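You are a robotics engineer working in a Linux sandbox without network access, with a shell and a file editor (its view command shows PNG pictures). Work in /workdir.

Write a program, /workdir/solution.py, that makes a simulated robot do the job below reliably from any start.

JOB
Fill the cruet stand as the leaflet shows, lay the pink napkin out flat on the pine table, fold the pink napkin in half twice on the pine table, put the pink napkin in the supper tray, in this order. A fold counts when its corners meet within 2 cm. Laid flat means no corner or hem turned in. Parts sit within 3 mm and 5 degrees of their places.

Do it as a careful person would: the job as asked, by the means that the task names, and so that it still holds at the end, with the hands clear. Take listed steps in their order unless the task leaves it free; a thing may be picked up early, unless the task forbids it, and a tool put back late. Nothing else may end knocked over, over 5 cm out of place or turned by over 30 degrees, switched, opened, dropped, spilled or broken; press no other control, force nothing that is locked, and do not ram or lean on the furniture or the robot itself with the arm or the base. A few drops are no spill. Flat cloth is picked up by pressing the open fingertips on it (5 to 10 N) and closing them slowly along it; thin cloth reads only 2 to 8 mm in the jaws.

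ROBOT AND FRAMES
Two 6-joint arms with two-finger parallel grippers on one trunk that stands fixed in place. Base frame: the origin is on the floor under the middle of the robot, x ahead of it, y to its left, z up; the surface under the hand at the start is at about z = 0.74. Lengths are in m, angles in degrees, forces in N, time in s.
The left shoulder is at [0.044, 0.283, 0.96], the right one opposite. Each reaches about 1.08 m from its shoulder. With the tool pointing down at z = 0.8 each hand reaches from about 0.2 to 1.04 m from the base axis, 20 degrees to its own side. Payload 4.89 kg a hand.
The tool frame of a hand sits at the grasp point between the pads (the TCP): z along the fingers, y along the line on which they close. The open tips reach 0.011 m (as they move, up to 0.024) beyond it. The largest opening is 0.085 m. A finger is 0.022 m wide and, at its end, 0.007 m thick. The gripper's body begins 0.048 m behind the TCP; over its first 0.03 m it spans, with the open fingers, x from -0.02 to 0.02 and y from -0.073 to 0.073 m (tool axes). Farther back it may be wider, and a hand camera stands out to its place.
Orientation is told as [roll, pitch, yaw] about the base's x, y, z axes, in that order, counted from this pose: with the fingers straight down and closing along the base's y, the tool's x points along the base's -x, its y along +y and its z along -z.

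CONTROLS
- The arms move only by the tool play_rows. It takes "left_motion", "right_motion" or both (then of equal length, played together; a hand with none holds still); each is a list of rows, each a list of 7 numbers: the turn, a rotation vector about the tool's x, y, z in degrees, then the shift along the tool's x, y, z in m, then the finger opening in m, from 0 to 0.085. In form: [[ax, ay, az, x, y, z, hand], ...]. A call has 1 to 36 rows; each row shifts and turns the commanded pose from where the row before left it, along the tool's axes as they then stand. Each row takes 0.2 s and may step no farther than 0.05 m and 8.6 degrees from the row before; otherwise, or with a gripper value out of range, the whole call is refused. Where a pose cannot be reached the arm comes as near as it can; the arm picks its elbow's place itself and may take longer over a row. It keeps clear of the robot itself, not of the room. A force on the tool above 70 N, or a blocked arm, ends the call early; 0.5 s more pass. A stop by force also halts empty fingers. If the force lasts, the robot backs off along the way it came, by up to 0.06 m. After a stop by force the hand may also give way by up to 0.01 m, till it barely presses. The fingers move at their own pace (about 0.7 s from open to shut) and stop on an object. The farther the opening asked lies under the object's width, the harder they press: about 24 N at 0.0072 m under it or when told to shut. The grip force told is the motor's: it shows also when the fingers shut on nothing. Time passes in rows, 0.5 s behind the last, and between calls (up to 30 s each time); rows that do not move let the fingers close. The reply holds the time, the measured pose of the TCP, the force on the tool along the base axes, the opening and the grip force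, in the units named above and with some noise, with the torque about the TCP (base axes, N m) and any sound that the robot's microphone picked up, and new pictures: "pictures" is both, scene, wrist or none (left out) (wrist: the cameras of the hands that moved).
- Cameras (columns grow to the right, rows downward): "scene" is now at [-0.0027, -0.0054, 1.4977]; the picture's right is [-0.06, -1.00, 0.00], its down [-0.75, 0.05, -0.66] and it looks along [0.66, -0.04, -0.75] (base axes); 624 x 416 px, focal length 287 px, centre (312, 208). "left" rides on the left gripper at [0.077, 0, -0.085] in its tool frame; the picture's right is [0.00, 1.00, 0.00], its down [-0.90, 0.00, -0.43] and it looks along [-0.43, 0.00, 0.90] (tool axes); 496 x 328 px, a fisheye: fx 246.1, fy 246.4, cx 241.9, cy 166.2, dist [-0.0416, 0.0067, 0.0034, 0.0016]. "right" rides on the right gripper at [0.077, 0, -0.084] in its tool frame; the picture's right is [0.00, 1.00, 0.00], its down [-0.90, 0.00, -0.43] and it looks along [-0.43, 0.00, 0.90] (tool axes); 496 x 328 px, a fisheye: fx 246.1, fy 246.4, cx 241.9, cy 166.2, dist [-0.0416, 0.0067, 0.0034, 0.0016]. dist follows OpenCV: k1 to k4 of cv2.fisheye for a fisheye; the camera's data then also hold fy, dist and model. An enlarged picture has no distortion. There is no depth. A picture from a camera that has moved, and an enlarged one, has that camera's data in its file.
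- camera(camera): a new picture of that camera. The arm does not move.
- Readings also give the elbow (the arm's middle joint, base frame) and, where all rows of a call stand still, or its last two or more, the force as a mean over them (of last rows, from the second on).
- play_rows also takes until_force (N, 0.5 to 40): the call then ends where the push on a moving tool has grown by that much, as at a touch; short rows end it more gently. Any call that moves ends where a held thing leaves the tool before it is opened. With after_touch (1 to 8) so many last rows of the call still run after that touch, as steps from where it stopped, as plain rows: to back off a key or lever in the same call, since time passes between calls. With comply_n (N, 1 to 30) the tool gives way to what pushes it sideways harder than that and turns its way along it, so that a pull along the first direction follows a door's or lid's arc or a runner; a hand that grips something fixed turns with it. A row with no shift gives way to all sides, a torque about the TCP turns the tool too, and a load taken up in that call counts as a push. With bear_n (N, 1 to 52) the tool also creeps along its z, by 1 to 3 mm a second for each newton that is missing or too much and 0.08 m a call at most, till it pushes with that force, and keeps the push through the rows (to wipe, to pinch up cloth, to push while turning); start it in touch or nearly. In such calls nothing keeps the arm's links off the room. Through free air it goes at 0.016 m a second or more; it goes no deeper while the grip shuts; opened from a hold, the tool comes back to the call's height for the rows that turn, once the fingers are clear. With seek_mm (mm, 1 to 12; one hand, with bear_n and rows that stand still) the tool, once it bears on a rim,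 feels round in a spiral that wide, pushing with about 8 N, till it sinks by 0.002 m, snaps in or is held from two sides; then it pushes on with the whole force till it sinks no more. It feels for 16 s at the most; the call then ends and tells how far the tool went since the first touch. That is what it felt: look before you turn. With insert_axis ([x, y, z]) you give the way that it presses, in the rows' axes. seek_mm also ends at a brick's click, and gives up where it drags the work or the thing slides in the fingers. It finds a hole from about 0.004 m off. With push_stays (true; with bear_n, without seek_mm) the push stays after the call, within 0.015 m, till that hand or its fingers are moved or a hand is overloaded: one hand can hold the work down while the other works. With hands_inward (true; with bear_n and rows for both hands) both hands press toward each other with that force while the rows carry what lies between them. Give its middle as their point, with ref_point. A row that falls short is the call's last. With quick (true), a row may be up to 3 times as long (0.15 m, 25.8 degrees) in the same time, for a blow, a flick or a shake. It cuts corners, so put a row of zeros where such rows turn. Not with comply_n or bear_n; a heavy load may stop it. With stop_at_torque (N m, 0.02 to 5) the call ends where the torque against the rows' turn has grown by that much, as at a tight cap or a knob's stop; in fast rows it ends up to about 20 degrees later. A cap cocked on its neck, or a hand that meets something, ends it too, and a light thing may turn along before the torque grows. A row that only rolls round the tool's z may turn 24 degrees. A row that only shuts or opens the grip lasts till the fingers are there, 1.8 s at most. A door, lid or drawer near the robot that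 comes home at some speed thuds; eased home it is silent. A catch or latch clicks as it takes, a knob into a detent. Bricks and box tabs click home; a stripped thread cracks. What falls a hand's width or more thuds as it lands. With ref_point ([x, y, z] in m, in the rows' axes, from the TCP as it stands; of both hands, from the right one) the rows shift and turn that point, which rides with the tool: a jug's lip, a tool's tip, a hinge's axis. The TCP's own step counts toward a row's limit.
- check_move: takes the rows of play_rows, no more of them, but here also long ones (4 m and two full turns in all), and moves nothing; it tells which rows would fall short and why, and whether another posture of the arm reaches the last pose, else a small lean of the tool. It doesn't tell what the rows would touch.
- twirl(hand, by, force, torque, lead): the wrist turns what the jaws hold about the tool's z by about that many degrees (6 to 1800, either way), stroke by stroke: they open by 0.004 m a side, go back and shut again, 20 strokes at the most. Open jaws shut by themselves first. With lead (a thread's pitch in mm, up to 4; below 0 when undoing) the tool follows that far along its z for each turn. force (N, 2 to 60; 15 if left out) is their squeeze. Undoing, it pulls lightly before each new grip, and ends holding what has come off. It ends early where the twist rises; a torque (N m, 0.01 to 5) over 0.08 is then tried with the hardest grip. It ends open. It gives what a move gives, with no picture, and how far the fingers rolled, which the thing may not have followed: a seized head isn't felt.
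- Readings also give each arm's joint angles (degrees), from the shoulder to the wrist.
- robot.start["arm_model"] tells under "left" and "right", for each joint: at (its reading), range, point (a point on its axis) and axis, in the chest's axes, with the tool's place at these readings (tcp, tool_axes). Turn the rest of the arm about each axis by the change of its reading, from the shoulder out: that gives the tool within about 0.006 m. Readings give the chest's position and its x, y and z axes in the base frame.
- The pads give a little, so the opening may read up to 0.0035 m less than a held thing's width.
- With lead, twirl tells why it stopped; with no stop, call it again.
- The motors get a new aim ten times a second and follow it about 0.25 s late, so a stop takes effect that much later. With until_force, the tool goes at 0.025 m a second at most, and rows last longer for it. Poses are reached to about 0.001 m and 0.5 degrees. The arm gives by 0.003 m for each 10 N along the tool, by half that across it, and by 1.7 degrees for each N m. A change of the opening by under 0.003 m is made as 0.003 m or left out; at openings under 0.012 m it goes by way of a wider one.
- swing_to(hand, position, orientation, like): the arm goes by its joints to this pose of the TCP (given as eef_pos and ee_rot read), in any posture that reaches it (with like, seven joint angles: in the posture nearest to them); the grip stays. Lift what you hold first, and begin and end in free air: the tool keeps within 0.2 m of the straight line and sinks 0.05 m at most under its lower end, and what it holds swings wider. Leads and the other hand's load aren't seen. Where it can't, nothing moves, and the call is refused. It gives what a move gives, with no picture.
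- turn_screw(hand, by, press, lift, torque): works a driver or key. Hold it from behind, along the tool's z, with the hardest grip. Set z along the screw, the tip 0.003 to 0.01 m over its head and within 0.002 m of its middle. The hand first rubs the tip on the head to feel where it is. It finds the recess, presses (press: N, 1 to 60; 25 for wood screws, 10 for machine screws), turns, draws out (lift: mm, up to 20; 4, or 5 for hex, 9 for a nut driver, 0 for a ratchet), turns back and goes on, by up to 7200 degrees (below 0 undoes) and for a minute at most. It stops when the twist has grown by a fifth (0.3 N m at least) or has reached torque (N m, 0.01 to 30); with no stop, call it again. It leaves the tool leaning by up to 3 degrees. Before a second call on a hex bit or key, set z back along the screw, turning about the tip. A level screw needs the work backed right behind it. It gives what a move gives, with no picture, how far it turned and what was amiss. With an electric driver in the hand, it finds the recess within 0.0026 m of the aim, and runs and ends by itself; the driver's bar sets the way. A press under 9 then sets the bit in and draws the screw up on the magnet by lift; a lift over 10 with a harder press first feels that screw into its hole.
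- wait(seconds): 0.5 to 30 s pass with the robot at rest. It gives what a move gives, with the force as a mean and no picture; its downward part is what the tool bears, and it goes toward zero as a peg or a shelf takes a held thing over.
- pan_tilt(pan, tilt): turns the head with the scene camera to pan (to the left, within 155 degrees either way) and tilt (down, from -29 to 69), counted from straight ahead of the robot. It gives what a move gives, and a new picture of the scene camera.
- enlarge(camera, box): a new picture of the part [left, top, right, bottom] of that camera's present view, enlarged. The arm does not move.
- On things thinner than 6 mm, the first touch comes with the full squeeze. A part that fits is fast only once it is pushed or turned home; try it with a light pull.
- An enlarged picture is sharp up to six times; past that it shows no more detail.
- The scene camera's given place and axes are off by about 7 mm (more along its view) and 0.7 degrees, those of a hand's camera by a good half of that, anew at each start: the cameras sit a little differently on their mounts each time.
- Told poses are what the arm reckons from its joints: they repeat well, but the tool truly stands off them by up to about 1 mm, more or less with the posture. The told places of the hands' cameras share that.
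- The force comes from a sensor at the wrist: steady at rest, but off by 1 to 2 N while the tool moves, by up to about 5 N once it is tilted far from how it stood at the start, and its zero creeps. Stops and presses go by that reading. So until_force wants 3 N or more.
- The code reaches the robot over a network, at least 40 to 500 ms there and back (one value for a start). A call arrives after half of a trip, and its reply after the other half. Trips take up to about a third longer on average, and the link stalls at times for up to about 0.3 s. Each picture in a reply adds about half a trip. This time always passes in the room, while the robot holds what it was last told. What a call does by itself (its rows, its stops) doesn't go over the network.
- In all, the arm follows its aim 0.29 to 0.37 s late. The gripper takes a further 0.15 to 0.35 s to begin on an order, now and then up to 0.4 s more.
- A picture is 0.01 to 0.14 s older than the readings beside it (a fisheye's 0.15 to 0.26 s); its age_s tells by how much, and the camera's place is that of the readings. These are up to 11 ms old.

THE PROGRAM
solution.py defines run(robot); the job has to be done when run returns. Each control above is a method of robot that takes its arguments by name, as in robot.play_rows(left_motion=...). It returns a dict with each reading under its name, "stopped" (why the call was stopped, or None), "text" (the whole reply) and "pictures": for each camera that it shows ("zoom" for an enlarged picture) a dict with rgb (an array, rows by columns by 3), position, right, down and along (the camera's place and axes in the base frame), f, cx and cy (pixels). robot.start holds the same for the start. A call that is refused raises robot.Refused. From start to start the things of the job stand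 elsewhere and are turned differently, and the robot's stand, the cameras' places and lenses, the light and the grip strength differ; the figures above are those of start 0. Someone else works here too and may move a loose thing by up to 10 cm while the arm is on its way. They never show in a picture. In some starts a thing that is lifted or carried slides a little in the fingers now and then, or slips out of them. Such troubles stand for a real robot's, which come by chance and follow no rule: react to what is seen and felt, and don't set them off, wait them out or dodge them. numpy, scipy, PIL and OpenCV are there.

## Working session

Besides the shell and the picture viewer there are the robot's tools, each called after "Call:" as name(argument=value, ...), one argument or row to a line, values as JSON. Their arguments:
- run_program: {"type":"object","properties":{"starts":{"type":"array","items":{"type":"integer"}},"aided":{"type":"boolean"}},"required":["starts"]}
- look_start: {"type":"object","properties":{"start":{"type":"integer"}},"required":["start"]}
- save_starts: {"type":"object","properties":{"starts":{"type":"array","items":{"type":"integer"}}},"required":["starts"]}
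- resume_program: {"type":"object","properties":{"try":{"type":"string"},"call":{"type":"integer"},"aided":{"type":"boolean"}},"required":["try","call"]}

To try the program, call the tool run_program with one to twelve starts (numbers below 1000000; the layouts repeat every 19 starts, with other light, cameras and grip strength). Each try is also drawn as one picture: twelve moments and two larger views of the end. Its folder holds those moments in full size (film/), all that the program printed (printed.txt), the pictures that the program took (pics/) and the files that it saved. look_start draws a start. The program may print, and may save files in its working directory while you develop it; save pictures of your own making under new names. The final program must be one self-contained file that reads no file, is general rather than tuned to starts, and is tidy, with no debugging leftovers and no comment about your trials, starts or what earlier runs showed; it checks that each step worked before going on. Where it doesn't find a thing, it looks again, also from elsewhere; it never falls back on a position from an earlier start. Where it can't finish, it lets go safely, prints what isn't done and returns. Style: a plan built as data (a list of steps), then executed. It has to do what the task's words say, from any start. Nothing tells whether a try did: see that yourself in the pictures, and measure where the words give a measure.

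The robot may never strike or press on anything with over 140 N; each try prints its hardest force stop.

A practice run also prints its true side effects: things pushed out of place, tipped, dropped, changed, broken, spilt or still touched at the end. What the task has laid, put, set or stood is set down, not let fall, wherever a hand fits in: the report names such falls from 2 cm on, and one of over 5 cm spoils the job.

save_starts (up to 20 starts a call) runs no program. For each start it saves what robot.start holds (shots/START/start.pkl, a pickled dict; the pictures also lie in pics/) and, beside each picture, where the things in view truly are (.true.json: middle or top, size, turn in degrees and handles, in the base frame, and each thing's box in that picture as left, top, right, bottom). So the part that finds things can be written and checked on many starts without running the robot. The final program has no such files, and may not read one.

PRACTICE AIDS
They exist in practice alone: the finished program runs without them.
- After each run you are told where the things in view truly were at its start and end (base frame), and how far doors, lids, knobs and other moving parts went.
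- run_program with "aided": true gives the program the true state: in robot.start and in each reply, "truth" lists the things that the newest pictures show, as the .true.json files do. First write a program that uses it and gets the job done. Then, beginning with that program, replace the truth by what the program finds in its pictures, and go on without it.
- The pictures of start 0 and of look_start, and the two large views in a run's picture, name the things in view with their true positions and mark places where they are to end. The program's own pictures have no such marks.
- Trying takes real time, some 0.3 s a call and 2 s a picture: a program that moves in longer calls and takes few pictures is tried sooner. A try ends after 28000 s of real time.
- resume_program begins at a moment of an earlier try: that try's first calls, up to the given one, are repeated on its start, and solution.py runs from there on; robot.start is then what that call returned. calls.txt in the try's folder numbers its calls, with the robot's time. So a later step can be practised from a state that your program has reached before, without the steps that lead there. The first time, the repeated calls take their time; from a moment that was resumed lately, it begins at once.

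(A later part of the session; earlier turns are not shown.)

```bash
cd /workdir && cat dev/p6_*.py dev/p9_*.py
```

```text
# ---------------------------------------------------------------- handling the parts

LOOK_HEIGHT, CARRY_HEIGHT = 0.155, 0.122
GRIP_PLAY, RELEASE_PLAY = 0.02, 0.008
FALLEN_PITCH = -30


class Hold(namedtuple("Hold", "name hand width foot axes")):
    """A part in the fingers: their opening, and the part's foot and axes in the tool's frame."""

    @classmethod
    def of(cls, rig, name, hand, stance):
        pose = rig.pose(hand)
        return cls(name, hand, pose.opening, pose.axes.T @ (stance.foot - pose.position), pose.axes.T @ stance.axes)

    def stance(self, rig):
        pose = rig.pose(self.hand)
        return Stance(pose.position + pose.axes @ self.foot, pose.axes @ self.axes)

    def lasts(self, rig):
        return abs(rig.width(self.hand) - self.width) < 0.005

    def standing(self, foot, axes):
        """The pose nearest to these axes in which the part stands upright with its foot at this point."""
        top = axes @ self.axes[:, 2]
        axes = turn_about(np.cross(top, [0, 0, 1]), np.degrees(np.arccos(min(top[2], 1.0)))) @ axes
        return Pose(foot - axes @ self.foot, axes)


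def grip_pose(shape, foot, yaw, pitch, play):
    axes = tool_axes(yaw, pitch)
    tips = foot + [0, 0, shape.tips + 0.011 * abs(np.sin(np.radians(pitch)))]
    return Pose(tips - axes[:, 2] * fingertip(shape.held), axes, shape.held + play)


def best_grip(hand, shape, foot, pitch, play, posts):
    """(merit, pose) of the way round to hold a part at this place that leaves the hand the most room."""
    options = [(-1.0, None)]
    for yaw in range(-120, 121, 10):
        pose = grip_pose(shape, foot, yaw, pitch, play)
        if reach_to_spare(hand, pose.position + [0, 0, CARRY_HEIGHT + 0.01], pose.axes) > 0.004:
            room = room_left(hand_points(pose), posts)
            options.append((min(room, 0.008) + 0.1 * min(room, 0.025) - 1e-5 * abs(yaw) - 2e-4 * abs(pitch), pose))
    return max(options, key=lambda option: option[0])


def best_seating(scene, name, hand, pitch):
    """(merit, pose) of the hand that holds the part in its place."""
    posts = scene.posts(without=[name, "mustard pot"] if PARTS[name].shape is LID else [name])
    return best_grip(hand, PARTS[name].shape, foot_in(scene.stand, name), pitch, RELEASE_PLAY, posts)


def choose_grip(scene, name):
    """The hand and its poses for taking the part, if it is on the table, and for setting it into the stand."""
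    options = []
    for hand, pitch in itertools.product(HANDS, (0, -15, -28)):
        take = put = best_seating(scene, name, hand, pitch)
        if name in scene.loose:
            take = best_grip(hand, PARTS[name].shape, scene.loose[name].foot, pitch, GRIP_PLAY, scene.posts(without=[name]))
        options.append((min(take[0], put[0]), hand, take[1], put[1]))
        if options[-1][0] > 0.004:
            break
    merit, *choice = max(options, key=lambda option: option[0])
    if merit < -0.02:
        raise Trouble(f"no hand can reach both the {name} and its place")
    return choice


def hand_edges(scene, hand, points, solids=()):
    """The edges in a close-up of these points from the hand's camera."""
    rig = scene.rig
    return Edges(rig.close_up(hand, points), [*finger_solids(rig.pose(hand)), *solids])


def close_on(scene, name, hand, pose, width):
    """Go down to the pose by feel, and close the fingers on the part, which has this width there."""
    rig = scene.rig
    if rig.move({hand: [pose]}, until_force=4):
        raise Trouble(f"the fingers met something on their way down to the {name}")
    rig.grip({hand: 0.0})
    rig.go({hand: [Pose()]})
    note("grip", name, rig.width(hand))
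    if abs(rig.width(hand) - width + 0.001) > 0.004:
        raise Trouble(f"the fingers did not close on the {name}")


def take_part(scene, name, hand, pose):
    """Look at the upright part from close by, close the fingers on it and note how it sits in them."""
    rig, shape, foot = scene.rig, PARTS[name].shape, scene.loose[name].foot
    height = shape.profile[-1][1]
    scene.travel({hand: pose._replace(position=at_height(pose.position, LOOK_HEIGHT), opening=0.07)})
    seen, support = fit_part(hand_edges(scene, hand, box_around(foot, 0.04, height)), shape, foot, 0.012)
    note("look", name, seen, support)
    if support < 0.65:
        scene.ruled_out[name].append(scene.loose[name])
        raise Trouble(f"the {name} is not where it was")
    pose = pose._replace(position=pose.position + seen - foot)
    above = pose.position + [0, 0, height - shape.tips + 0.008]
    rig.go({hand: [pose._replace(position=at_height(above, LOOK_HEIGHT))]})
    rig.go({hand: [Pose(np.maximum(above, at_height(above, 0.13)))]})
    close_on(scene, name, hand, pose, shape.held)
    foot, support = fit_part(hand_edges(scene, hand, box_around(seen, 0.03, height)), shape, seen, 0.005)
    note("held", name, foot, support, mm(foot - seen))
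    if support < 0.5:
        raise Trouble(f"the {name} does not sit well in the fingers")
    del scene.loose[name]
    scene.hold = Hold.of(rig, name, hand, Stance(foot))


def review_hold(scene):
    """See whether the part has slid or swung between the fingers, and take note if so."""
    rig, hold = scene.rig, scene.hold
    if not hold.lasts(rig):
        raise Trouble(f"the {hold.name} has slipped out of the fingers")
    shape, tool, (foot, axes) = PARTS[hold.name].shape, rig.pose(hold.hand).axes, hold.stance(rig)
    edges = hand_edges(scene, hold.hand, np.vstack(part_solids(shape, foot, axes) + [foot - [0, 0, 0.02]]))
    pivot = foot + axes[:, 2] * (shape.tips + 0.01)

    def moved(values):
        swing = turn_about(tool[:, 1], values[2])
        return Stance(pivot + swing @ (foot - pivot) + tool[:, [0, 2]] @ values[:2], swing @ axes)

    def outline(values):
        stance = moved(values)
        return part_outline(shape, stance.foot, edges.view, stance.axes)

    fits = [edges.fit(outline, [0.0, slide, swing], np.array([0.002, 0.003, 4.0])) for slide in (0.0, 0.008) for swing in (0, -6, 6)]
    values, support = max(fits, key=lambda fit: fit[1])
    note("review", hold.name, fits[0][0] * [1000, 1000, 1], fits[0][1], "best", values * [1000, 1000, 1], support)
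    if support < fits[0][1] + 0.15:
        values, support = fits[0]
    if support > 0.6 and np.any(np.abs(values) > [0.002, 0.004, 2.5]):
        note("  SLID")
        scene.hold = Hold.of(rig, hold.name, hold.hand, moved(values))


def set_on_table(scene, axes):
    """Stand the held part on the freest spot near the hand, with the tool about in these axes, and let it go."""
    rig, hold, posts = scene.rig, scene.hold, scene.posts()
    hand = hold.hand

    def holding(spot, height):
        return hold.standing(at_height(spot, height), axes)._replace(opening=0.0)

    def merit(spot):
        low, high = holding(spot, 0.0), holding(spot, CARRY_HEIGHT)
        return (min(reach_to_spare(hand, pose.position, pose.axes) - 0.02 for pose in (low, high)) > 0,
                min(room_left(hand_points(low._replace(opening=0.07)), posts), 0.025)
                + room_left(at_height([spot], 0.0), posts) - 0.02 * distance(spot, rig.aim[hand].position[:2]))

    spots = Grid((0.45, -0.3), (0.85, 0.55), 0.03).xy.reshape(-1, 2)
    spot = max(spots[scene.is_open_table(spots, 0.08) & ~scene.tray.holds(spots, TRAY_HALF)], key=merit)
    rig.go({hand: [raised(rig.aim[hand], max(TABLE_Z + CARRY_HEIGHT - hold.stance(rig).foot[2], 0.0))]}, speed=0.15)
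    over = holding(spot, CARRY_HEIGHT)
    scene.travel({hand: over._replace(axes=tool_axes(yaw_of(axes)))}, load=hold.foot[2])
    rig.go({hand: [over, holding(spot, 0.025)]}, speed=0.12)
    rig.move({hand: [holding(spot, -0.01)]}, until_force=4)
    note("set on table", hold.stance(rig))
    scene.hold = None
    rig.let_go([hand], 0.07)
    rig.go({hand: [raised(rig.aim[hand], CARRY_HEIGHT)]})


def fallen_grip(hand, shape, stance):
    """The pose for taking a fallen part by its waist, with the hand leaning over its top."""
    radius, length = shape.profile[1]
    yaw = -SIDE[hand] * np.clip(-SIDE[hand] * heading(-stance.axes[:, 2]), -150, 179)
    axes = tool_axes(yaw, FALLEN_PITCH)
    waist = stance.foot + 0.6 * length * stance.axes[:, 2]
    tips = waist + axes[:, 2] * (radius - 0.009) / -axes[2, 2]
    return Pose(tips - axes[:, 2] * fingertip(2 * radius), axes, 2 * radius + 0.03)


def stand_up(scene, name):
    """Take a part that has fallen over, turn it upright and set it on the table."""
    rig, shape, stance = scene.rig, PARTS[name].shape, scene.loose[name]

    def merit(hand):
        pose = fallen_grip(hand, shape, stance)
        return min(reach_to_spare(hand, raised(pose, CARRY_HEIGHT).position, pose.axes), 0.05) + 0.05 * (pose.axes[:2, 2] @ -stance.axes[:2, 2])

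    for _ in range(3):
        hand = max(HANDS, key=merit)
        scene.travel({hand: raised(fallen_grip(hand, shape, stance), CARRY_HEIGHT)._replace(opening=WIDE_OPEN)})
        sight = scene.hand_sight(hand, rig.close_up(hand, box_around(stance.foot, 0.11, 0.04)))
        expected, stance = stance, find_part(sight, Grid.around(stance.foot, 0.08, 0.004), True, name)
        note("fallen", expected, stance)
        if not stance or not stance.lies():
            scene.ruled_out[name].append(expected)
            raise Trouble(f"the {name} is not where it was")
        if stance.axes[:, 2] @ expected.axes[:, 2] > 0.9:
            break
    pose = fallen_grip(hand, shape, stance)
    rig.go({hand: [raised(pose, CARRY_HEIGHT), raised(pose, 0.04)]}, speed=0.12)
    close_on(scene, name, hand, pose, 2 * shape.profile[1][0])
    del scene.loose[name]
    aligned = Frame(rig.tips(hand)[:2], yaw_of(pose.axes) + 180)
    body = aligned.to_local(stance.foot + stance.axes[:, 2] * shape.profile[1][1] / 2)
    scene.hold = Hold.of(rig, name, hand, Stance.fallen(shape, Frame(aligned.to_base([body[0], 0.0]), aligned.yaw)))
    set_on_table(scene, tool_axes(110 * SIDE[hand], FALLEN_PITCH + 90))


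# ---------------------------------------------------------------- filling the stand

def sight_place(scene, reach):
    """Where the held part's foot is to go, as the hand's camera sees it now; or None."""
    hold = scene.hold
    part, solids = PARTS[hold.name], part_solids(PARTS[hold.name].shape, *hold.stance(scene.rig))
    if part.shape is LID:
        pot = foot_in(scene.stand, "mustard pot")
        seen, support = fit_part(hand_edges(scene, hold.hand, box_around(pot, 0.04, 0.05), solids), POT, pot, reach, STAND_TOP)
        note("hole", hold.name, seen, support)
        return at_height(seen, part.seat) if support > 0.6 else None
    near = Frame(scene.stand.to_base([np.clip(part.hole, -0.04, 0.04), 0.0]), scene.stand.yaw)
    edges = hand_edges(scene, hold.hand, at_height(near.corners((0.095, 0.045)), STAND_TOP), solids + stand_contents(scene.stand, scene.seated))
    stand, support = refit_stand(edges, scene.stand, reach)
    note("hole", hold.name, foot_in(stand, hold.name), stand.yaw, support)
    if support < 0.55:
        return None
    scene.stand = stand
    return foot_in(stand, hold.name)


def set_in_place(scene, axes):
    """Carry the held part over its place, with the tool about in these axes, and lower it until it stands there."""
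    rig, name, hand = scene.rig, scene.hold.name, scene.hold.hand
    part, goal = PARTS[name], foot_in(scene.stand, name)
    depth = 0.006 if part.shape is LID else STAND_TOP - part.seat

    def holding(height):
        return {hand: [scene.hold.standing(goal + [0, 0, height], axes)]}

    def way_left():
        return scene.hold.stance(rig).foot[2] - goal[2]

    rig.go({hand: [raised(rig.aim[hand], CARRY_HEIGHT)]}, speed=0.15)
    scene.travel({hand: holding(CARRY_HEIGHT - part.seat)[hand][0]}, load=scene.hold.foot[2])
    review_hold(scene)
    goal = sight_place(scene, 0.01)
    if goal is None:
        raise Trouble("the stand is not where it was")
    rig.go(holding(CARRY_HEIGHT - part.seat), speed=0.12)
    rig.go(holding(depth + 0.03), speed=0.12)
    rig.settle([hand])
    review_hold(scene)
    again = sight_place(scene, 0.004)
    goal = goal if again is None else again
    rig.go(holding(depth + 0.015), speed=0.06)
    rig.settle([hand])
    rig.move(holding(-0.005), speed=0.01, until_force=4)
    note("down", name, scene.hold.stance(rig).foot - goal)
    if way_left() > depth - 0.003:
        rig.move({hand: [Pose()] * 3}, bear_n=8, seek_mm=3, insert_axis=(rig.aim[hand].axes.T @ [0, 0, -1]).tolist())
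        note("sought", name, scene.hold.stance(rig).foot - goal, rig.reading["text"][:600])
    elif way_left() > 0.002:
        rig.move({hand: [raised(rig.aim[hand], -way_left() - 0.003)]}, speed=0.01, until_force=8)
        note("pushed", name, scene.hold.stance(rig).foot - goal)
    if way_left() > max(depth - 0.002, 0.006):
        raise Trouble(f"the {name} does not go into its place")
    scene.hold = None
    rig.grip({hand: part.shape.held + RELEASE_PLAY})
    rig.go({hand: [Pose()]})
    rig.lift({hand: [Pose(at_height(rig.aim[hand].position, LOOK_HEIGHT + 0.01))]}, speed=0.12)


def is_in_place(scene, name, hand, pose):
    """Whether the hand's camera, over this pose, sees the part in its place."""
    part, goal = PARTS[name], foot_in(scene.stand, name)
    scene.travel({hand: Pose(at_height(pose.position, LOOK_HEIGHT + 0.01), pose.axes, 0.07)})
    edges = hand_edges(scene, hand, box_around(goal, 0.035, part.seat + part.shape.profile[-1][1]))
    seen, support = fit_part(edges, part.shape, goal, 0.005, STAND_TOP - part.seat)
    note("seated", name, seen - goal, support)
    return support > 0.62 and distance(seen, goal) < 0.004


def seat_part(scene, name):
    if name not in scene.loose:
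        hand, _, seating = choose_grip(scene, name)
        if is_in_place(scene, name, hand, seating):
            scene.seated.append(name)
            return
        scene.look_over(name, "stand", "tray")
    if scene.loose[name].lies():
        stand_up(scene, name)
        scene.look_over(name, "stand", "tray")
        if scene.loose[name].lies():
            raise Trouble(f"the {name} has fallen over again")
    hand, taking, seating = choose_grip(scene, name)
    take_part(scene, name, hand, taking)
    set_in_place(scene, seating.axes)
    if not is_in_place(scene, name, hand, seating):
        raise Trouble(f"the {name} does not sit in its place")
    scene.seated.append(name)


# ---------------------------------------------------------------- the plan

# A step raises Trouble unless it sees that it has worked. It is then tried again; if the napkin is Spoilt, from FRESH_START on.
Step = namedtuple("Step", "words action arguments", defaults=((),))

FRESH_START = Step("make room for the napkin", make_room)
PLAN = [
    Step("look over the table", survey),
    *(Step(f"set the {name} in its place in the cruet stand", seat_part, (name,)) for name in PARTS),
    FRESH_START,
    Step("lay the napkin out flat", spread_napkin),
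    Step("fold the napkin in half", first_fold),
    Step("fold the napkin in half again", second_fold),
    Step("turn the napkin's open corner to the table's edge", turn_corner_to_edge),
    Step("put the tray back, if it was moved aside", put_tray_back),
    Step("put the napkin in the tray", put_in_tray),
]
TRIES = 6


def free_hands(scene):
    """Set down what the hands hold, and take them out of the way."""
    rig = scene.rig
    rig.take_bearings(HANDS)
    shut = [hand for hand in HANDS if rig.aim[hand].opening == 0]
    if scene.hold and scene.hold.lasts(rig):
        set_on_table(scene, rig.aim[scene.hold.hand].axes)
    elif shut:
        if scene.bed and any(rig.width(hand) > EMPTY_JAWS and rig.tips(hand)[2] > TABLE_Z + 0.05 for hand in shut):
            draw_onto_bed(scene, shut)
        rig.let_go(shut, min(max(map(rig.width, shut)) + 0.025, WIDE_OPEN))
    scene.hold = None
    scene.park()


def carry_out(scene, plan):
    """Execute the steps in their order. Returns those that are not done."""
    index, failures, troubled = 0, Counter(), False
    while index < len(plan) and max(failures.values(), default=0) < TRIES:
        step = plan[index]
        note("STEP", step.words)
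        try:
            if troubled:
                free_hands(scene)
            if troubled and index:
                scene.look_over("stand", "tray")
            step.action(scene, *step.arguments)
            index, troubled = index + 1, False
        except (Trouble, scene.rig.robot.Refused) as trouble:
            print(f"Could not {step.words}: {trouble}.")
            failures[step.words] += 1
            index, troubled = plan.index(FRESH_START) if isinstance(trouble, Spoilt) else index, True
    return plan[index:]


def run(robot):
    scene = Scene(Rig(robot))
    undone = carry_out(scene, PLAN)
    for tidy_up in (free_hands, put_tray_back):
        try:
            tidy_up(scene)
        except (Trouble, robot.Refused) as trouble:
            print(f"Could not tidy up: {trouble}.")
    print("Not done: " + "; ".join(step.words for step in undone) + "." if undone else "The job is done.")
```

```bash
cd /workdir && cat dev/p7_*.py
```

```text
# ---------------------------------------------------------------- seeing the napkin

NAPKIN, STRIPE_WIDTH = 0.312, 0.018
CLOTH_CELL = 0.001

# inward: the unit vector that halves the corner; merit: over OPEN_CORNER for a true corner that lies open.
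Corner = namedtuple("Corner", "tip inward merit")
OPEN_CORNER = 0.45


def meeting_point(first, second):
    """Where the straight lines through two sets of points cross."""
    normals = [np.linalg.svd(points - points.mean(0))[2][1] for points in (first, second)]
    if abs(np.linalg.det(normals)) < 0.3:
        return (first[0] + second[0]) / 2
    return np.linalg.solve(normals, [normal @ points.mean(0) for normal, points in zip(normals, (first, second))])


class Cloth:
    """The napkin from above: its patch on a fine map, its outline in steps of 1 mm, and its corners."""

    def __init__(self, grid, mask, pink):
        self.grid, self.mask, self.pink = grid, mask, pink
        self.area = float(mask.sum()) * grid.cell ** 2
        self.centre = grid.xy[mask].mean(0)
        contour = max(cv2.findContours(mask.astype(np.uint8), cv2.RETR_EXTERNAL, cv2.CHAIN_APPROX_NONE)[0], key=len)
        points = ndimage.gaussian_filter1d(grid.places(contour[:, 0]), 1.5, axis=0, mode="wrap")
        if cv2.contourArea(points.astype(np.float32), oriented=True) < 0:
            points = points[::-1]
        points = np.vstack([points, points[:1]])
        length = np.append(0, np.cumsum(np.linalg.norm(np.diff(points, axis=0), axis=1)))
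        self.outline = np.column_stack([np.interp(np.arange(0, length[-1], 0.001), length, column) for column in points.T])
        self.corners = self._find_corners()

    def _stretch(self, start, first, last):
        """The outline from so many to so many mm beyond a point of it; counter-clockwise if they are positive."""
        return self.outline[(start + np.arange(first, last, np.sign(last - first))) % len(self.outline)]

    def _angles(self, span):
        ahead, behind = (np.roll(self.outline, shift, 0) - self.outline for shift in (-span, span))
        return np.degrees(np.arctan2(behind[:, 1], behind[:, 0]) - np.arctan2(ahead[:, 1], ahead[:, 0])) % 360

    def _stripe_match(self, index, way):
        """How well the outline on one side of a point shows a hem's first stripe."""
        hem = self._stretch(index, 0, 110 * way)
        along = way * (self._stretch(index, 3 * way, 113 * way) - self._stretch(index, -3 * way, 107 * way))
        inside = hem + 0.005 * along[:, ::-1] * [-1, 1] / np.linalg.norm(along, axis=1, keepdims=True)
        pink = sample(self.pink, self.grid.pixels(inside))
        return float(max(pink[start:start + 12].mean() for start in range(46, 68)) - 2 * pink[6:40].mean() - 0.5 * pink[90:].mean())

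    def _find_corners(self):
        near, far = self._angles(12), self._angles(40)
        blunt = (2 * near + far) / 3
        corners = []
        for index in np.flatnonzero((blunt == ndimage.minimum_filter1d(blunt, 41, mode="wrap")) & (blunt < 135)):
            sides = [self._stretch(index, 4 * way, 22 * way) for way in (1, -1)]
            tip = meeting_point(*sides)
            tip = tip if distance(tip, self.outline[index]) < 0.004 else self.outline[index]
            inward = unit(sum(unit(side[-1] - tip) for side in sides))
            square = np.exp(-((near[index] - 93) / 35) ** 2 - ((far[index] - 86) / 35) ** 2)
            stripes = np.mean([max(self._stripe_match(index, way), 0.0) for way in (1, -1)])
            corners.append(Corner(tip, inward, float(0.4 * square + 0.3 * stripes + 0.3 * square * stripes)))
        return sorted(corners, key=lambda corner: -corner.merit)

    def quad(self):
        """The corners of the four straight lines that fit the outline: near left, near right, far right, far left."""
        centre, size, angle = cv2.minAreaRect(self.outline.astype(np.float32))
        turns = round(angle / 90)
        box, half = Frame(np.array(centre), angle - 90 * turns), np.array(size[::-1] if turns % 2 else size) / 2
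        x, y = (box.to_local(self.outline) / half).T
        sides = [self.outline[(outward > 0) & (np.abs(along) < 0.7)] for outward, along in ((y, x), (-x, y), (-y, x), (x, y))]
        if min(map(len, sides)) < 5:
            return np.roll(box.corners(half), -1, 0)
        return np.array([meeting_point(*pair) for pair in zip(sides, sides[1:] + sides[:1])])

    def sides(self):
        """The lengths of the quad's near, right, far and left side."""
        quad = self.quad()
        return np.linalg.norm(np.roll(quad, -1, 0) - quad, axis=1)

    def quad_corners(self):
        return [Corner(tip, unit(unit(after - tip) + unit(before - tip)), 1.0)
                for before, tip, after in zip(*(np.roll(self.quad(), shift, 0) for shift in (1, 0, -1)))]

    def first_stripe(self, side):
        """How far in from this side of the quad (0 is the near one, 1 the right) the first stripe runs along it."""
        start, end, after, before = np.roll(self.quad(), -side, 0)
        depths = np.arange(0.035, 0.105, 0.001)
        points = np.linspace(start, end, 40)[:, None] + depths[:, None] * unit(after + before - start - end)
        return float(depths[ndimage.gaussian_filter1d(sample(self.pink, self.grid.pixels(points)).mean(0), 5).argmax()])

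    def stray(self):
        """How far each point of the outline lies from the quad."""
        polygon = self.quad().astype(np.float32)
        return np.abs([cv2.pointPolygonTest(polygon, tuple(point), True) for point in self.outline])

    def near_side_is_whole(self):
        """Whether the side that faces the robot is about as long and as straight as a hem."""
        left, right, _, _ = self.quad()
        near = Frame(left, heading(left - right) - 90).to_local(self.outline)[:, 0] < 0.07
        return abs(distance(left, right) - NAPKIN) < 0.022 and self.stray()[near].max() < 0.022

    def is_folded(self, times, play=0.014):
        """Whether the outline is that of the napkin laid flat and then folded in half so many times."""
        wanted = NAPKIN / np.array([(1, 1), (1, 2), (2, 2)][times] * 2)
        misfit = min(np.abs(np.roll(self.sides(), turn) - wanted - 0.002).max() for turn in (0, 1))
        turned_in = max(np.linalg.norm(self.outline - tip, axis=1).min() for tip in self.quad())
        note("  shape?", times, mm(self.sides()), mm(np.percentile(self.stray(), [88, 100])), mm(turned_in))
        if times:
            return misfit < play and np.percentile(self.stray(), 88) < 0.7 * play
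        return misfit < play and self.stray().max() < play and turned_in < 0.8 * play


def look_at_napkin(scene, around, reach=0.24):
    """The napkin as the scene camera sees it past the arms, or None."""
    rig = scene.rig
    view = rig.close_up("scene", box_around(around, reach))
    sight = Sight([view])
    grid = Grid.around(around, reach + 0.04, CLOTH_CELL)
    solids = [solid for hand in HANDS for solid in rig.arm_solids(hand) + hand_solids(rig.pose(hand), 0.004)]
    solids += stand_contents(scene.stand, scene.seated) if scene.stand else []
    hidden, _ = view.from_above(grid, 0.002, covered_by(view, solids))
    allowed = scene.is_open_table(grid.xy) | scene.is_open_table(grid.xy + [0.02, 0.0])
    mask = cloth_mask(sight, grid, 0.002, allowed & (hidden < 0.5))
    cloth = None if mask is None else Cloth(grid, mask, sight.map(grid, ["pink"], 0.002))
    show_cloth(view, cloth)
    return cloth


def cloth_in_close_view(view, wood, grid):
    """The cells that are bluer than the wood round them, which glare makes paler in places."""
    tint, seen = view.from_above(grid, 0.002, log_colours(cv2.GaussianBlur(view.rgb, (0, 0), 0.6)) - wood)
    blue = cv2.GaussianBlur(tint[..., 2], (0, 0), 1.5)
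    low = np.clip(cv2.erode(blue, disc(9)), 0.0, 0.2)
    high = np.clip(cv2.dilate(blue, disc(9)), low + 0.18, 0.45)
    return seen & (tint[..., 2] > np.maximum((low + high) / 2, 0.17)) & (tint[..., 1] > -0.36)


def sight_corner(scene, hand, corner, reach):
    """The napkin's corner within reach of this one, as the hand's camera sees it now; or None."""
    view, grid = scene.rig.picture(hand), Grid.around(corner.tip, reach + 0.05, CLOTH_CELL)
    hidden, _ = view.from_above(grid, 0.002, covered_by(view, finger_solids(scene.rig.pose(hand))))
    pale = cloth_in_close_view(view, scene.wood[hand], grid) & (hidden < 0.5) & scene.is_open_table(grid.xy)
    labels, count = ndimage.label(morph(pale, cv2.MORPH_OPEN, 1))
    inside = np.linalg.norm(grid.xy - corner.tip - 0.03 * corner.inward, axis=-1) < 0.03
    amounts = ndimage.sum(inside, labels, np.arange(1, count + 1)) * grid.cell ** 2
    if not count or amounts.max() < 0.0002:
        show_corner(view, grid, None, corner, None)
        return None
    patch = Cloth(grid, ndimage.binary_fill_holes(labels == 1 + amounts.argmax()), np.zeros(grid.shape, np.float32))
    fitting = [found for found in patch.corners if distance(found.tip, corner.tip) < reach and found.inward @ corner.inward > 0.7]
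    found = min(fitting, key=lambda found: found.tip @ corner.inward + 0.3 * distance(found.tip, corner.tip), default=None)
    show_corner(view, grid, patch, corner, found)
    return found


def stripe_ahead(view, frame, height):
    """How far ahead of the frame's middle, along its first axis, the view shows a stripe run across."""
    lane = Grid((0.005, -0.01), (0.085, 0.01), 0.0005)
    redness = log_colours(sample(view.rgb, view.project(at_height(frame.to_base(lane.xy), height))))[..., 1].mean(1)
    width = int(STRIPE_WIDTH / lane.cell)
    pattern = np.concatenate([-np.ones(width // 3), np.full(width, 2 / 3), -np.ones(width // 3)])
    return lane.low[0] + (np.correlate(redness, pattern).argmax() + (len(pattern) - 1) / 2) * lane.cell
```

```bash
cd /workdir && sed -n 1,300p dev/p8_*.py
```

```text
# ---------------------------------------------------------------- taking hold of the napkin

PRESS_FORCE, EMPTY_JAWS = 8, 0.0008
OVERHANG, BITE = 0.021, 0.025
HANG_HEIGHT = 0.325


class Spoilt(Trouble):
    """The napkin does not lie as an earlier step should have left it."""


def tips_at(xy, height, axes, opening=0.0):
    """The pose with the fingertips at this height over the table."""
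    return Pose(at_height(xy, height) - axes[:, 2] * fingertip(opening), axes, opening)


def across_edge(hand, splay=0.0):
    """The axes with which the fingers close along x and the hand's camera is on the outside; splay tips the wrist outwards."""
    return turn_about([1, 0, 0], -splay * SIDE[hand]) @ tool_axes(-90 * SIDE[hand])


def posed(frame, place, height, axes, lean=0.0, opening=0.0):
    """The fingertips at this place of the frame, with axes that turn with it; lean tips the hand along its first axis."""
    return tips_at(frame.to_base(place), height, turn_about([0, 0, 1], frame.yaw) @ turn_about([0, 1, 0], lean) @ axes, opening)


def in_step(stations):
    return {hand: [station[hand] for station in stations] for hand in stations[0]}


def hem_frame(left, right):
    """The frame in the middle between two points, with its first axis away from one who has them to the left and right."""
    return Frame((left[:2] + right[:2]) / 2, heading(left - right) - 90)


def steepest_lean(scene, poses_at, leans):
    """The first of these leans at which the hands are in reach and clear of the things on the table."""
    posts = scene.posts(cloth=False)
    for lean in leans:
        if all(reach_to_spare(hand, drawn_back(pose).position, pose.axes) > 0.006
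               and room_left(hand_points(pose._replace(opening=max(pose.opening, 0.025))), posts) > 0.008
               for hand, pose in poses_at(lean).items()):
            return lean
    return leans[-1]


def check_held(rig, hands):
    note("  held", [(hand, rig.width(hand)) for hand in hands])
    for hand in hands:
        if rig.width(hand) < EMPTY_JAWS:
            raise Trouble(f"the {hand} hand does not hold the napkin")


def pinch_pose(scene, hand, xy, closing, opening, turn):
    """The pose just over a pinch, the way round that leaves the most room; turn is how the hand will turn afterwards."""
    posts = scene.posts(cloth=False)
    other = scene.rig.aim[HANDS[hand == "left"]].position

    def merit(pose):
        yaws = np.array([0.0, turn]) + yaw_of(pose.axes)
        camera_away = pose.axes[:, 0] @ unit(pose.position - other)
        return (min(room_left(hand_points(pose), posts), 0.015) + 0.002 * camera_away
                - 0.001 * max(np.abs(yaws + 10).max() - 135, 0))

    return max((tips_at(xy, 0.007, tool_axes(yaw), opening) for yaw in wrap(heading(closing) + np.array([90, -90]))), key=merit)


def pinch(scene, hand, corner, outward):
    """Press the open fingertips on a corner and close them along it. Returns the axes that make the corner point outward."""
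    rig = scene.rig
    for opening, force in ((0.042, 11), (0.048, 14), (0.054, 17)):
        def over(corner):
            turn = wrap(heading(outward) - heading(-corner.inward))
            return pinch_pose(scene, hand, corner.tip + (0.016 + opening / 2) * corner.inward, corner.inward, opening, turn), turn

        scene.travel({hand: raised(over(corner)[0], 0.09)})
        seen = sight_corner(scene, hand, corner, 0.03)
        if seen is None and corner.merit > OPEN_CORNER:
            raise Trouble("the napkin's corner is not where it was")
        corner = seen or corner
        pose, turn = over(corner)
        rig.go({hand: [raised(pose, 0.06), pose]}, speed=0.12)
        rig.move({hand: [Pose()] * 6}, bear_n=force)
        start = rig.aim[hand].position
        closing = [Pose(start + np.append(corner.inward, 0) * (opening - gap) / 4, None, gap) for gap in np.linspace(opening, 0.007, 6)]
        rig.move({hand: closing}, rest=1, bear_n=force)
        rig.grip({hand: 0.0})
        rig.lift({hand: [Pose(at_height(rig.aim[hand].position, 0.05))]}, speed=0.06)
        note("  pinch", hand, opening, rig.width(hand))
        if rig.width(hand) > EMPTY_JAWS + 0.0004:
            return turn_about([0, 0, 1], turn) @ pose.axes
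        rig.let_go([hand], 0.04)
    raise Trouble("the fingers got no hold of the napkin's corner")


def slide(scene, fingers, start, goal, marks=None, level=0.0):
    """Press fingertips on a flat thing and move it as a whole from one frame to another.

    fingers gives each hand's place, axes and opening in the frame; marks, two pairs of a hand and a corner
    of the napkin, by which the start is first set right; level, the height of what is pressed.
    """
    rig = scene.rig

    def poses(part, height):
        return {hand: posed(start.towards(goal, part), place, level + height, axes, opening=opening)
                for hand, (place, axes, opening) in fingers.items()}

    scene.travel(poses(0, 0.07))
    if marks:
        seen = [sight_corner(scene, hand, corner, 0.02) for hand, corner in marks]
        if not any(seen):
            raise Trouble("the napkin is not where it was")
        expected = hem_frame(*(corner.tip for _, corner in marks))
        found = hem_frame(*((sighted or corner).tip for sighted, (_, corner) in zip(seen, marks)))
        start = Frame(found.to_base(expected.to_local(start.centre)), start.yaw + found.yaw - expected.yaw)
    rig.go(in_step([poses(0, 0.025)]), speed=0.12)
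    if rig.move(in_step([poses(0, 0.009)]), until_force=8):
        raise Trouble("the fingertips met something in their way")
    rig.move({hand: [Pose()] * 6 for hand in fingers}, bear_n=PRESS_FORCE)
    sunk = {hand: rig.aim[hand].position[2] - pose.position[2] for hand, pose in poses(0, 0.0).items()}
    way = max(distance(poses(0, 0)[hand].position, poses(1, 0)[hand].position) for hand in fingers)
    count = int(np.clip(max(way / 0.012, abs(wrap(goal.yaw - start.yaw)) / 5), 2, ROWS_PER_CALL - 2))
    rig.go(in_step([{hand: raised(pose, sunk[hand]) for hand, pose in poses(part, 0.0).items()}
                    for part in np.arange(1, count + 1) / count]), rest=1, bear_n=PRESS_FORCE)
    rig.lift(in_step([poses(1, 0.06)]))


def scoop_poses(bed, places, axes, lean, depth, height, opening):
    """The hands at their places along the table's edge, with the outer fingertip so far in from it and so high."""
    inner = direction(-lean) * opening / 2
    return {hand: posed(bed, [depth + inner[0], place], height + inner[1], axes[hand], lean, opening) for hand, place in places.items()}


def scoop(scene, places, axes, inset=None):
    """Take what hangs over the table's edge by its two faces; with an inset, so far in from its sides as the hands see them."""
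    rig, bed = scene.rig, scene.bed
    lean = steepest_lean(scene, lambda lean: scoop_poses(bed, places, axes, lean, 0.0, 0.06, WIDE_OPEN), (-30, -26, -22, -18))

    def poses(depth, height, opening=WIDE_OPEN):
        return scoop_poses(bed, places, axes, lean, depth, height, opening)

    scene.travel(poses(-0.025, 0.05))
    for hand in places if inset else ():
        side = Corner(bed.to_base([0.0, places[hand] + inset * SIDE[hand]]), direction(bed.yaw - 45 * SIDE[hand]), 0.0)
        side = sight_corner(scene, hand, side, 0.02)
        if side is None:
            raise Trouble("the napkin does not hang over the table's edge")
        places = {**places, hand: bed.to_local(side.tip)[1] - inset * SIDE[hand]}
    rig.go(in_step([poses(-0.03, -0.01), poses(-0.022, -0.032)]), speed=0.1)
    rig.go(in_step([poses(-0.004, -0.032), poses(-0.004, 0.002), poses(0.002, 0.006)]
                   + [poses(0.002, 0.006, opening) for opening in np.linspace(WIDE_OPEN, 0.008, 9)[1:]]), speed=0.05)
    rig.go(in_step([poses(0.002, 0.006, 0.0)]), rest=4)
    gauge(scene, f"scooped {lean}")
    check_held(rig, places)


def slide_hem_over_edge(scene, left, right):
    fingers = {hand: ([0.04, (distance(left.tip, right.tip) / 2 - 0.035) * SIDE[hand]], across_edge(hand), 0.0) for hand in HANDS}
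    goal = Frame(scene.bed.to_base([-OVERHANG, 0.0]), scene.bed.yaw)
    slide(scene, fingers, hem_frame(left.tip, right.tip), goal, list(zip(HANDS, (left, right))))


def scoop_both_ends(scene, width):
    """Take the end of this width that hangs over the edge in both hands. Returns their axes and their inset from its sides."""
    inset, splay = (0.032, 0) if width > 0.22 else (0.018, 9)
    axes = {hand: across_edge(hand, splay) for hand in HANDS}
    scoop(scene, {hand: (width / 2 - inset) * SIDE[hand] for hand in HANDS}, axes, inset)
    return axes, inset


def draw_onto_bed(scene, hands):
    """Bring what these hands hold aloft of the napkin down on the bed, so that the rest of it trails onto the table."""
    rig = scene.rig
    middle = np.mean([rig.tips(hand) for hand in hands], 0)
    stations = [at_height(scene.bed.to_base([depth, 0.0]), height)
                for depth, height in ((-0.02, max(middle[2] - TABLE_Z, 0.13)), (-0.02, 0.13), (0.1, 0.07), (0.29, 0.03))]
    rig.move({hand: [Pose(rig.aim[hand].position + station - middle) for station in stations] for hand in hands}, speed=0.15)


# ---------------------------------------------------------------- the bed: the napkin's place at the table's near edge

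BED_DEPTH, ROOM_WANTED = NAPKIN + 0.018, 0.024


def choose_bed(scene):
    """The stretch of the table's near edge with the most room for the napkin and the hands, and how much that is."""
    posts = scene.posts(cloth=False)
    sheet = box_corners(np.linspace(0, BED_DEPTH, 21), np.linspace(-NAPKIN / 2, NAPKIN / 2, 21), [0])[:, :2]
    places, axes = {hand: 0.125 * SIDE[hand] for hand in HANDS}, {hand: across_edge(hand) for hand in HANDS}
    options = []
    for across in np.arange(-0.2, 0.201, 0.01):
        bed = Frame(scene.table.to_base([-TABLE_HALF[0], scene.table.to_local([0.5, across])[1]]), scene.table.yaw)
        scooping = scoop_poses(bed, places, axes, -22, -0.032, 0.0, WIDE_OPEN)
        if all(reach_to_spare(hand, pose.position, pose.axes) > 0.008 for hand, pose in scooping.items()):
            laying = [posed(bed, [BED_DEPTH - BITE, places[hand]], 0.016, axes[hand], 20, 0.025) for hand in HANDS]
            room = room_left(np.vstack([at_height(bed.to_base(sheet), 0.0), *map(hand_points, laying)]), posts)
            options.append((min(room, 0.04) + 0.2 * room - 0.08 * abs(across), room, bed))
    if not options:
        raise Trouble("the table's near edge is out of reach")
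    _, room, bed = max(options, key=lambda option: option[0])
    return bed, room


def tray_hand(scene):
    return HANDS[int(scene.tray.centre[1] < 0)]


def tray_has_moved(scene):
    """Look at the tray once more, past the arm that is over it."""
    known = scene.tray
    sight = Sight([scene.rig.close_up("scene", box_around(known.centre, 0.28))])
    scene.tray = find_tray(sight, Grid.around(known.centre, 0.32, 0.004), known) or known
    return scene.tray is not known


def shift_tray(scene, goal):
    """Slide the empty tray to this frame with the fingertips on its floor."""
    hand, start = tray_hand(scene), scene.tray
    scene.travel({hand: posed(start, [0.0, 0.0], 0.08, tool_axes(), opening=0.07)})
    if tray_has_moved(scene):
        raise Trouble("the tray is not where it was")
    scene.tray_home = scene.tray_home or start
    slide(scene, {hand: ([0.0, 0.0], tool_axes(), 0.07)}, start, Frame(goal.centre, start.yaw + wrap(goal.yaw - start.yaw, 180)), level=TRAY_FLOOR)
    scene.look_over("stand", "tray")
    note("  tray slid", scene.tray, goal)
    if not scene.tray.is_near(goal, 0.02, 12, 180):
        raise Trouble("the tray has not followed the fingers")


def make_room(scene):
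    """Choose the bed; where the tray leaves too little room for it, slide the tray aside for the time being."""
    scene.look_over("stand", "tray")
    tray, aside = scene.tray, SIDE[tray_hand(scene)] * left_of(direction(scene.table.yaw))
    options = []
    for shift in (0.0, 0.06, 0.09, 0.12):
        scene.tray = Frame(tray.centre + shift * aside, tray.yaw)
        if not shift or scene.is_open_table(scene.tray.corners(TRAY_HALF)).all():
            bed, room = choose_bed(scene)
            options.append((min(room, ROOM_WANTED) - 0.05 * shift - 0.003 * (shift > 0), bed, scene.tray, room))
    _, scene.bed, goal, room = max(options, key=lambda option: option[0])
    note("  bed", scene.bed, room, goal.centre - tray.centre)
    scene.tray = tray
    if distance(goal.centre, tray.centre) > 0:
        shift_tray(scene, goal)


def put_tray_back(scene):
    if scene.tray_home:
        scene.look_over("stand", "tray")
        shift_tray(scene, scene.tray_home)
        scene.tray_home = None


def find_napkin(scene):
    """Take the hands aside and look for the napkin on its bed, else all over the table."""
    scene.lift_hands(HANDS)
    scene.travel({hand: Pose(at_height(scene.bed.to_base([0.08, 0.38 * SIDE[hand]]), 0.22), tool_axes(-45 * SIDE[hand])) for hand in HANDS})
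    around = scene.bed.to_base([NAPKIN / 2, 0.0])
    cloth = look_at_napkin(scene, around)
    if cloth is None or np.abs(cloth.outline - around).max() > 0.23:
        scene.look_over("stand", "tray", "napkin")
        cloth = look_at_napkin(scene, scene.cloth.mean(0))
    if cloth is None:
        raise Trouble("the napkin is not in sight")
    return cloth


def find_folded(scene, times):
    cloth = find_napkin(scene)
    if not cloth.is_folded(times):
        raise Spoilt(f"the napkin does not lie {('flat', 'folded in half', 'folded in four')[times]}")
    return cloth


# ---------------------------------------------------------------- laying the napkin out

HANDS_APART = 0.225


def pair_merit(cloth, left, right):
    """How likely two corners are to be the ends of one hem that lies open, and to lie well for the hands."""
    span = distance(left.tip, right.tip)
    if not 0.08 < span < NAPKIN + 0.02:
        return -1.0
    hem = hem_frame(left.tip, right.tip)
    depth = hem.to_local(cloth.outline)[:, 0]
    uncrossed = direction(hem.yaw)[0]
    whole = span > NAPKIN - 0.014 and min(left.merit, right.merit) > OPEN_CORNER
    return (left.merit + right.merit + span + 1.5 * whole - 8 * min(depth.max(), -depth.min())
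            + 0.6 * uncrossed + 0.4 * uncrossed * np.sign(depth.mean()) - 3 * max(-uncrossed - 0.1, 0.0))


def corners_on_table(scene, cloth):
    corners = [corner for corner in cloth.corners if scene.bed.to_local(corner.tip + 0.03 * corner.inward)[0] > -0.005]
    if len(corners) < 2:
        raise Trouble("the napkin shows no two corners")
    return corners
```

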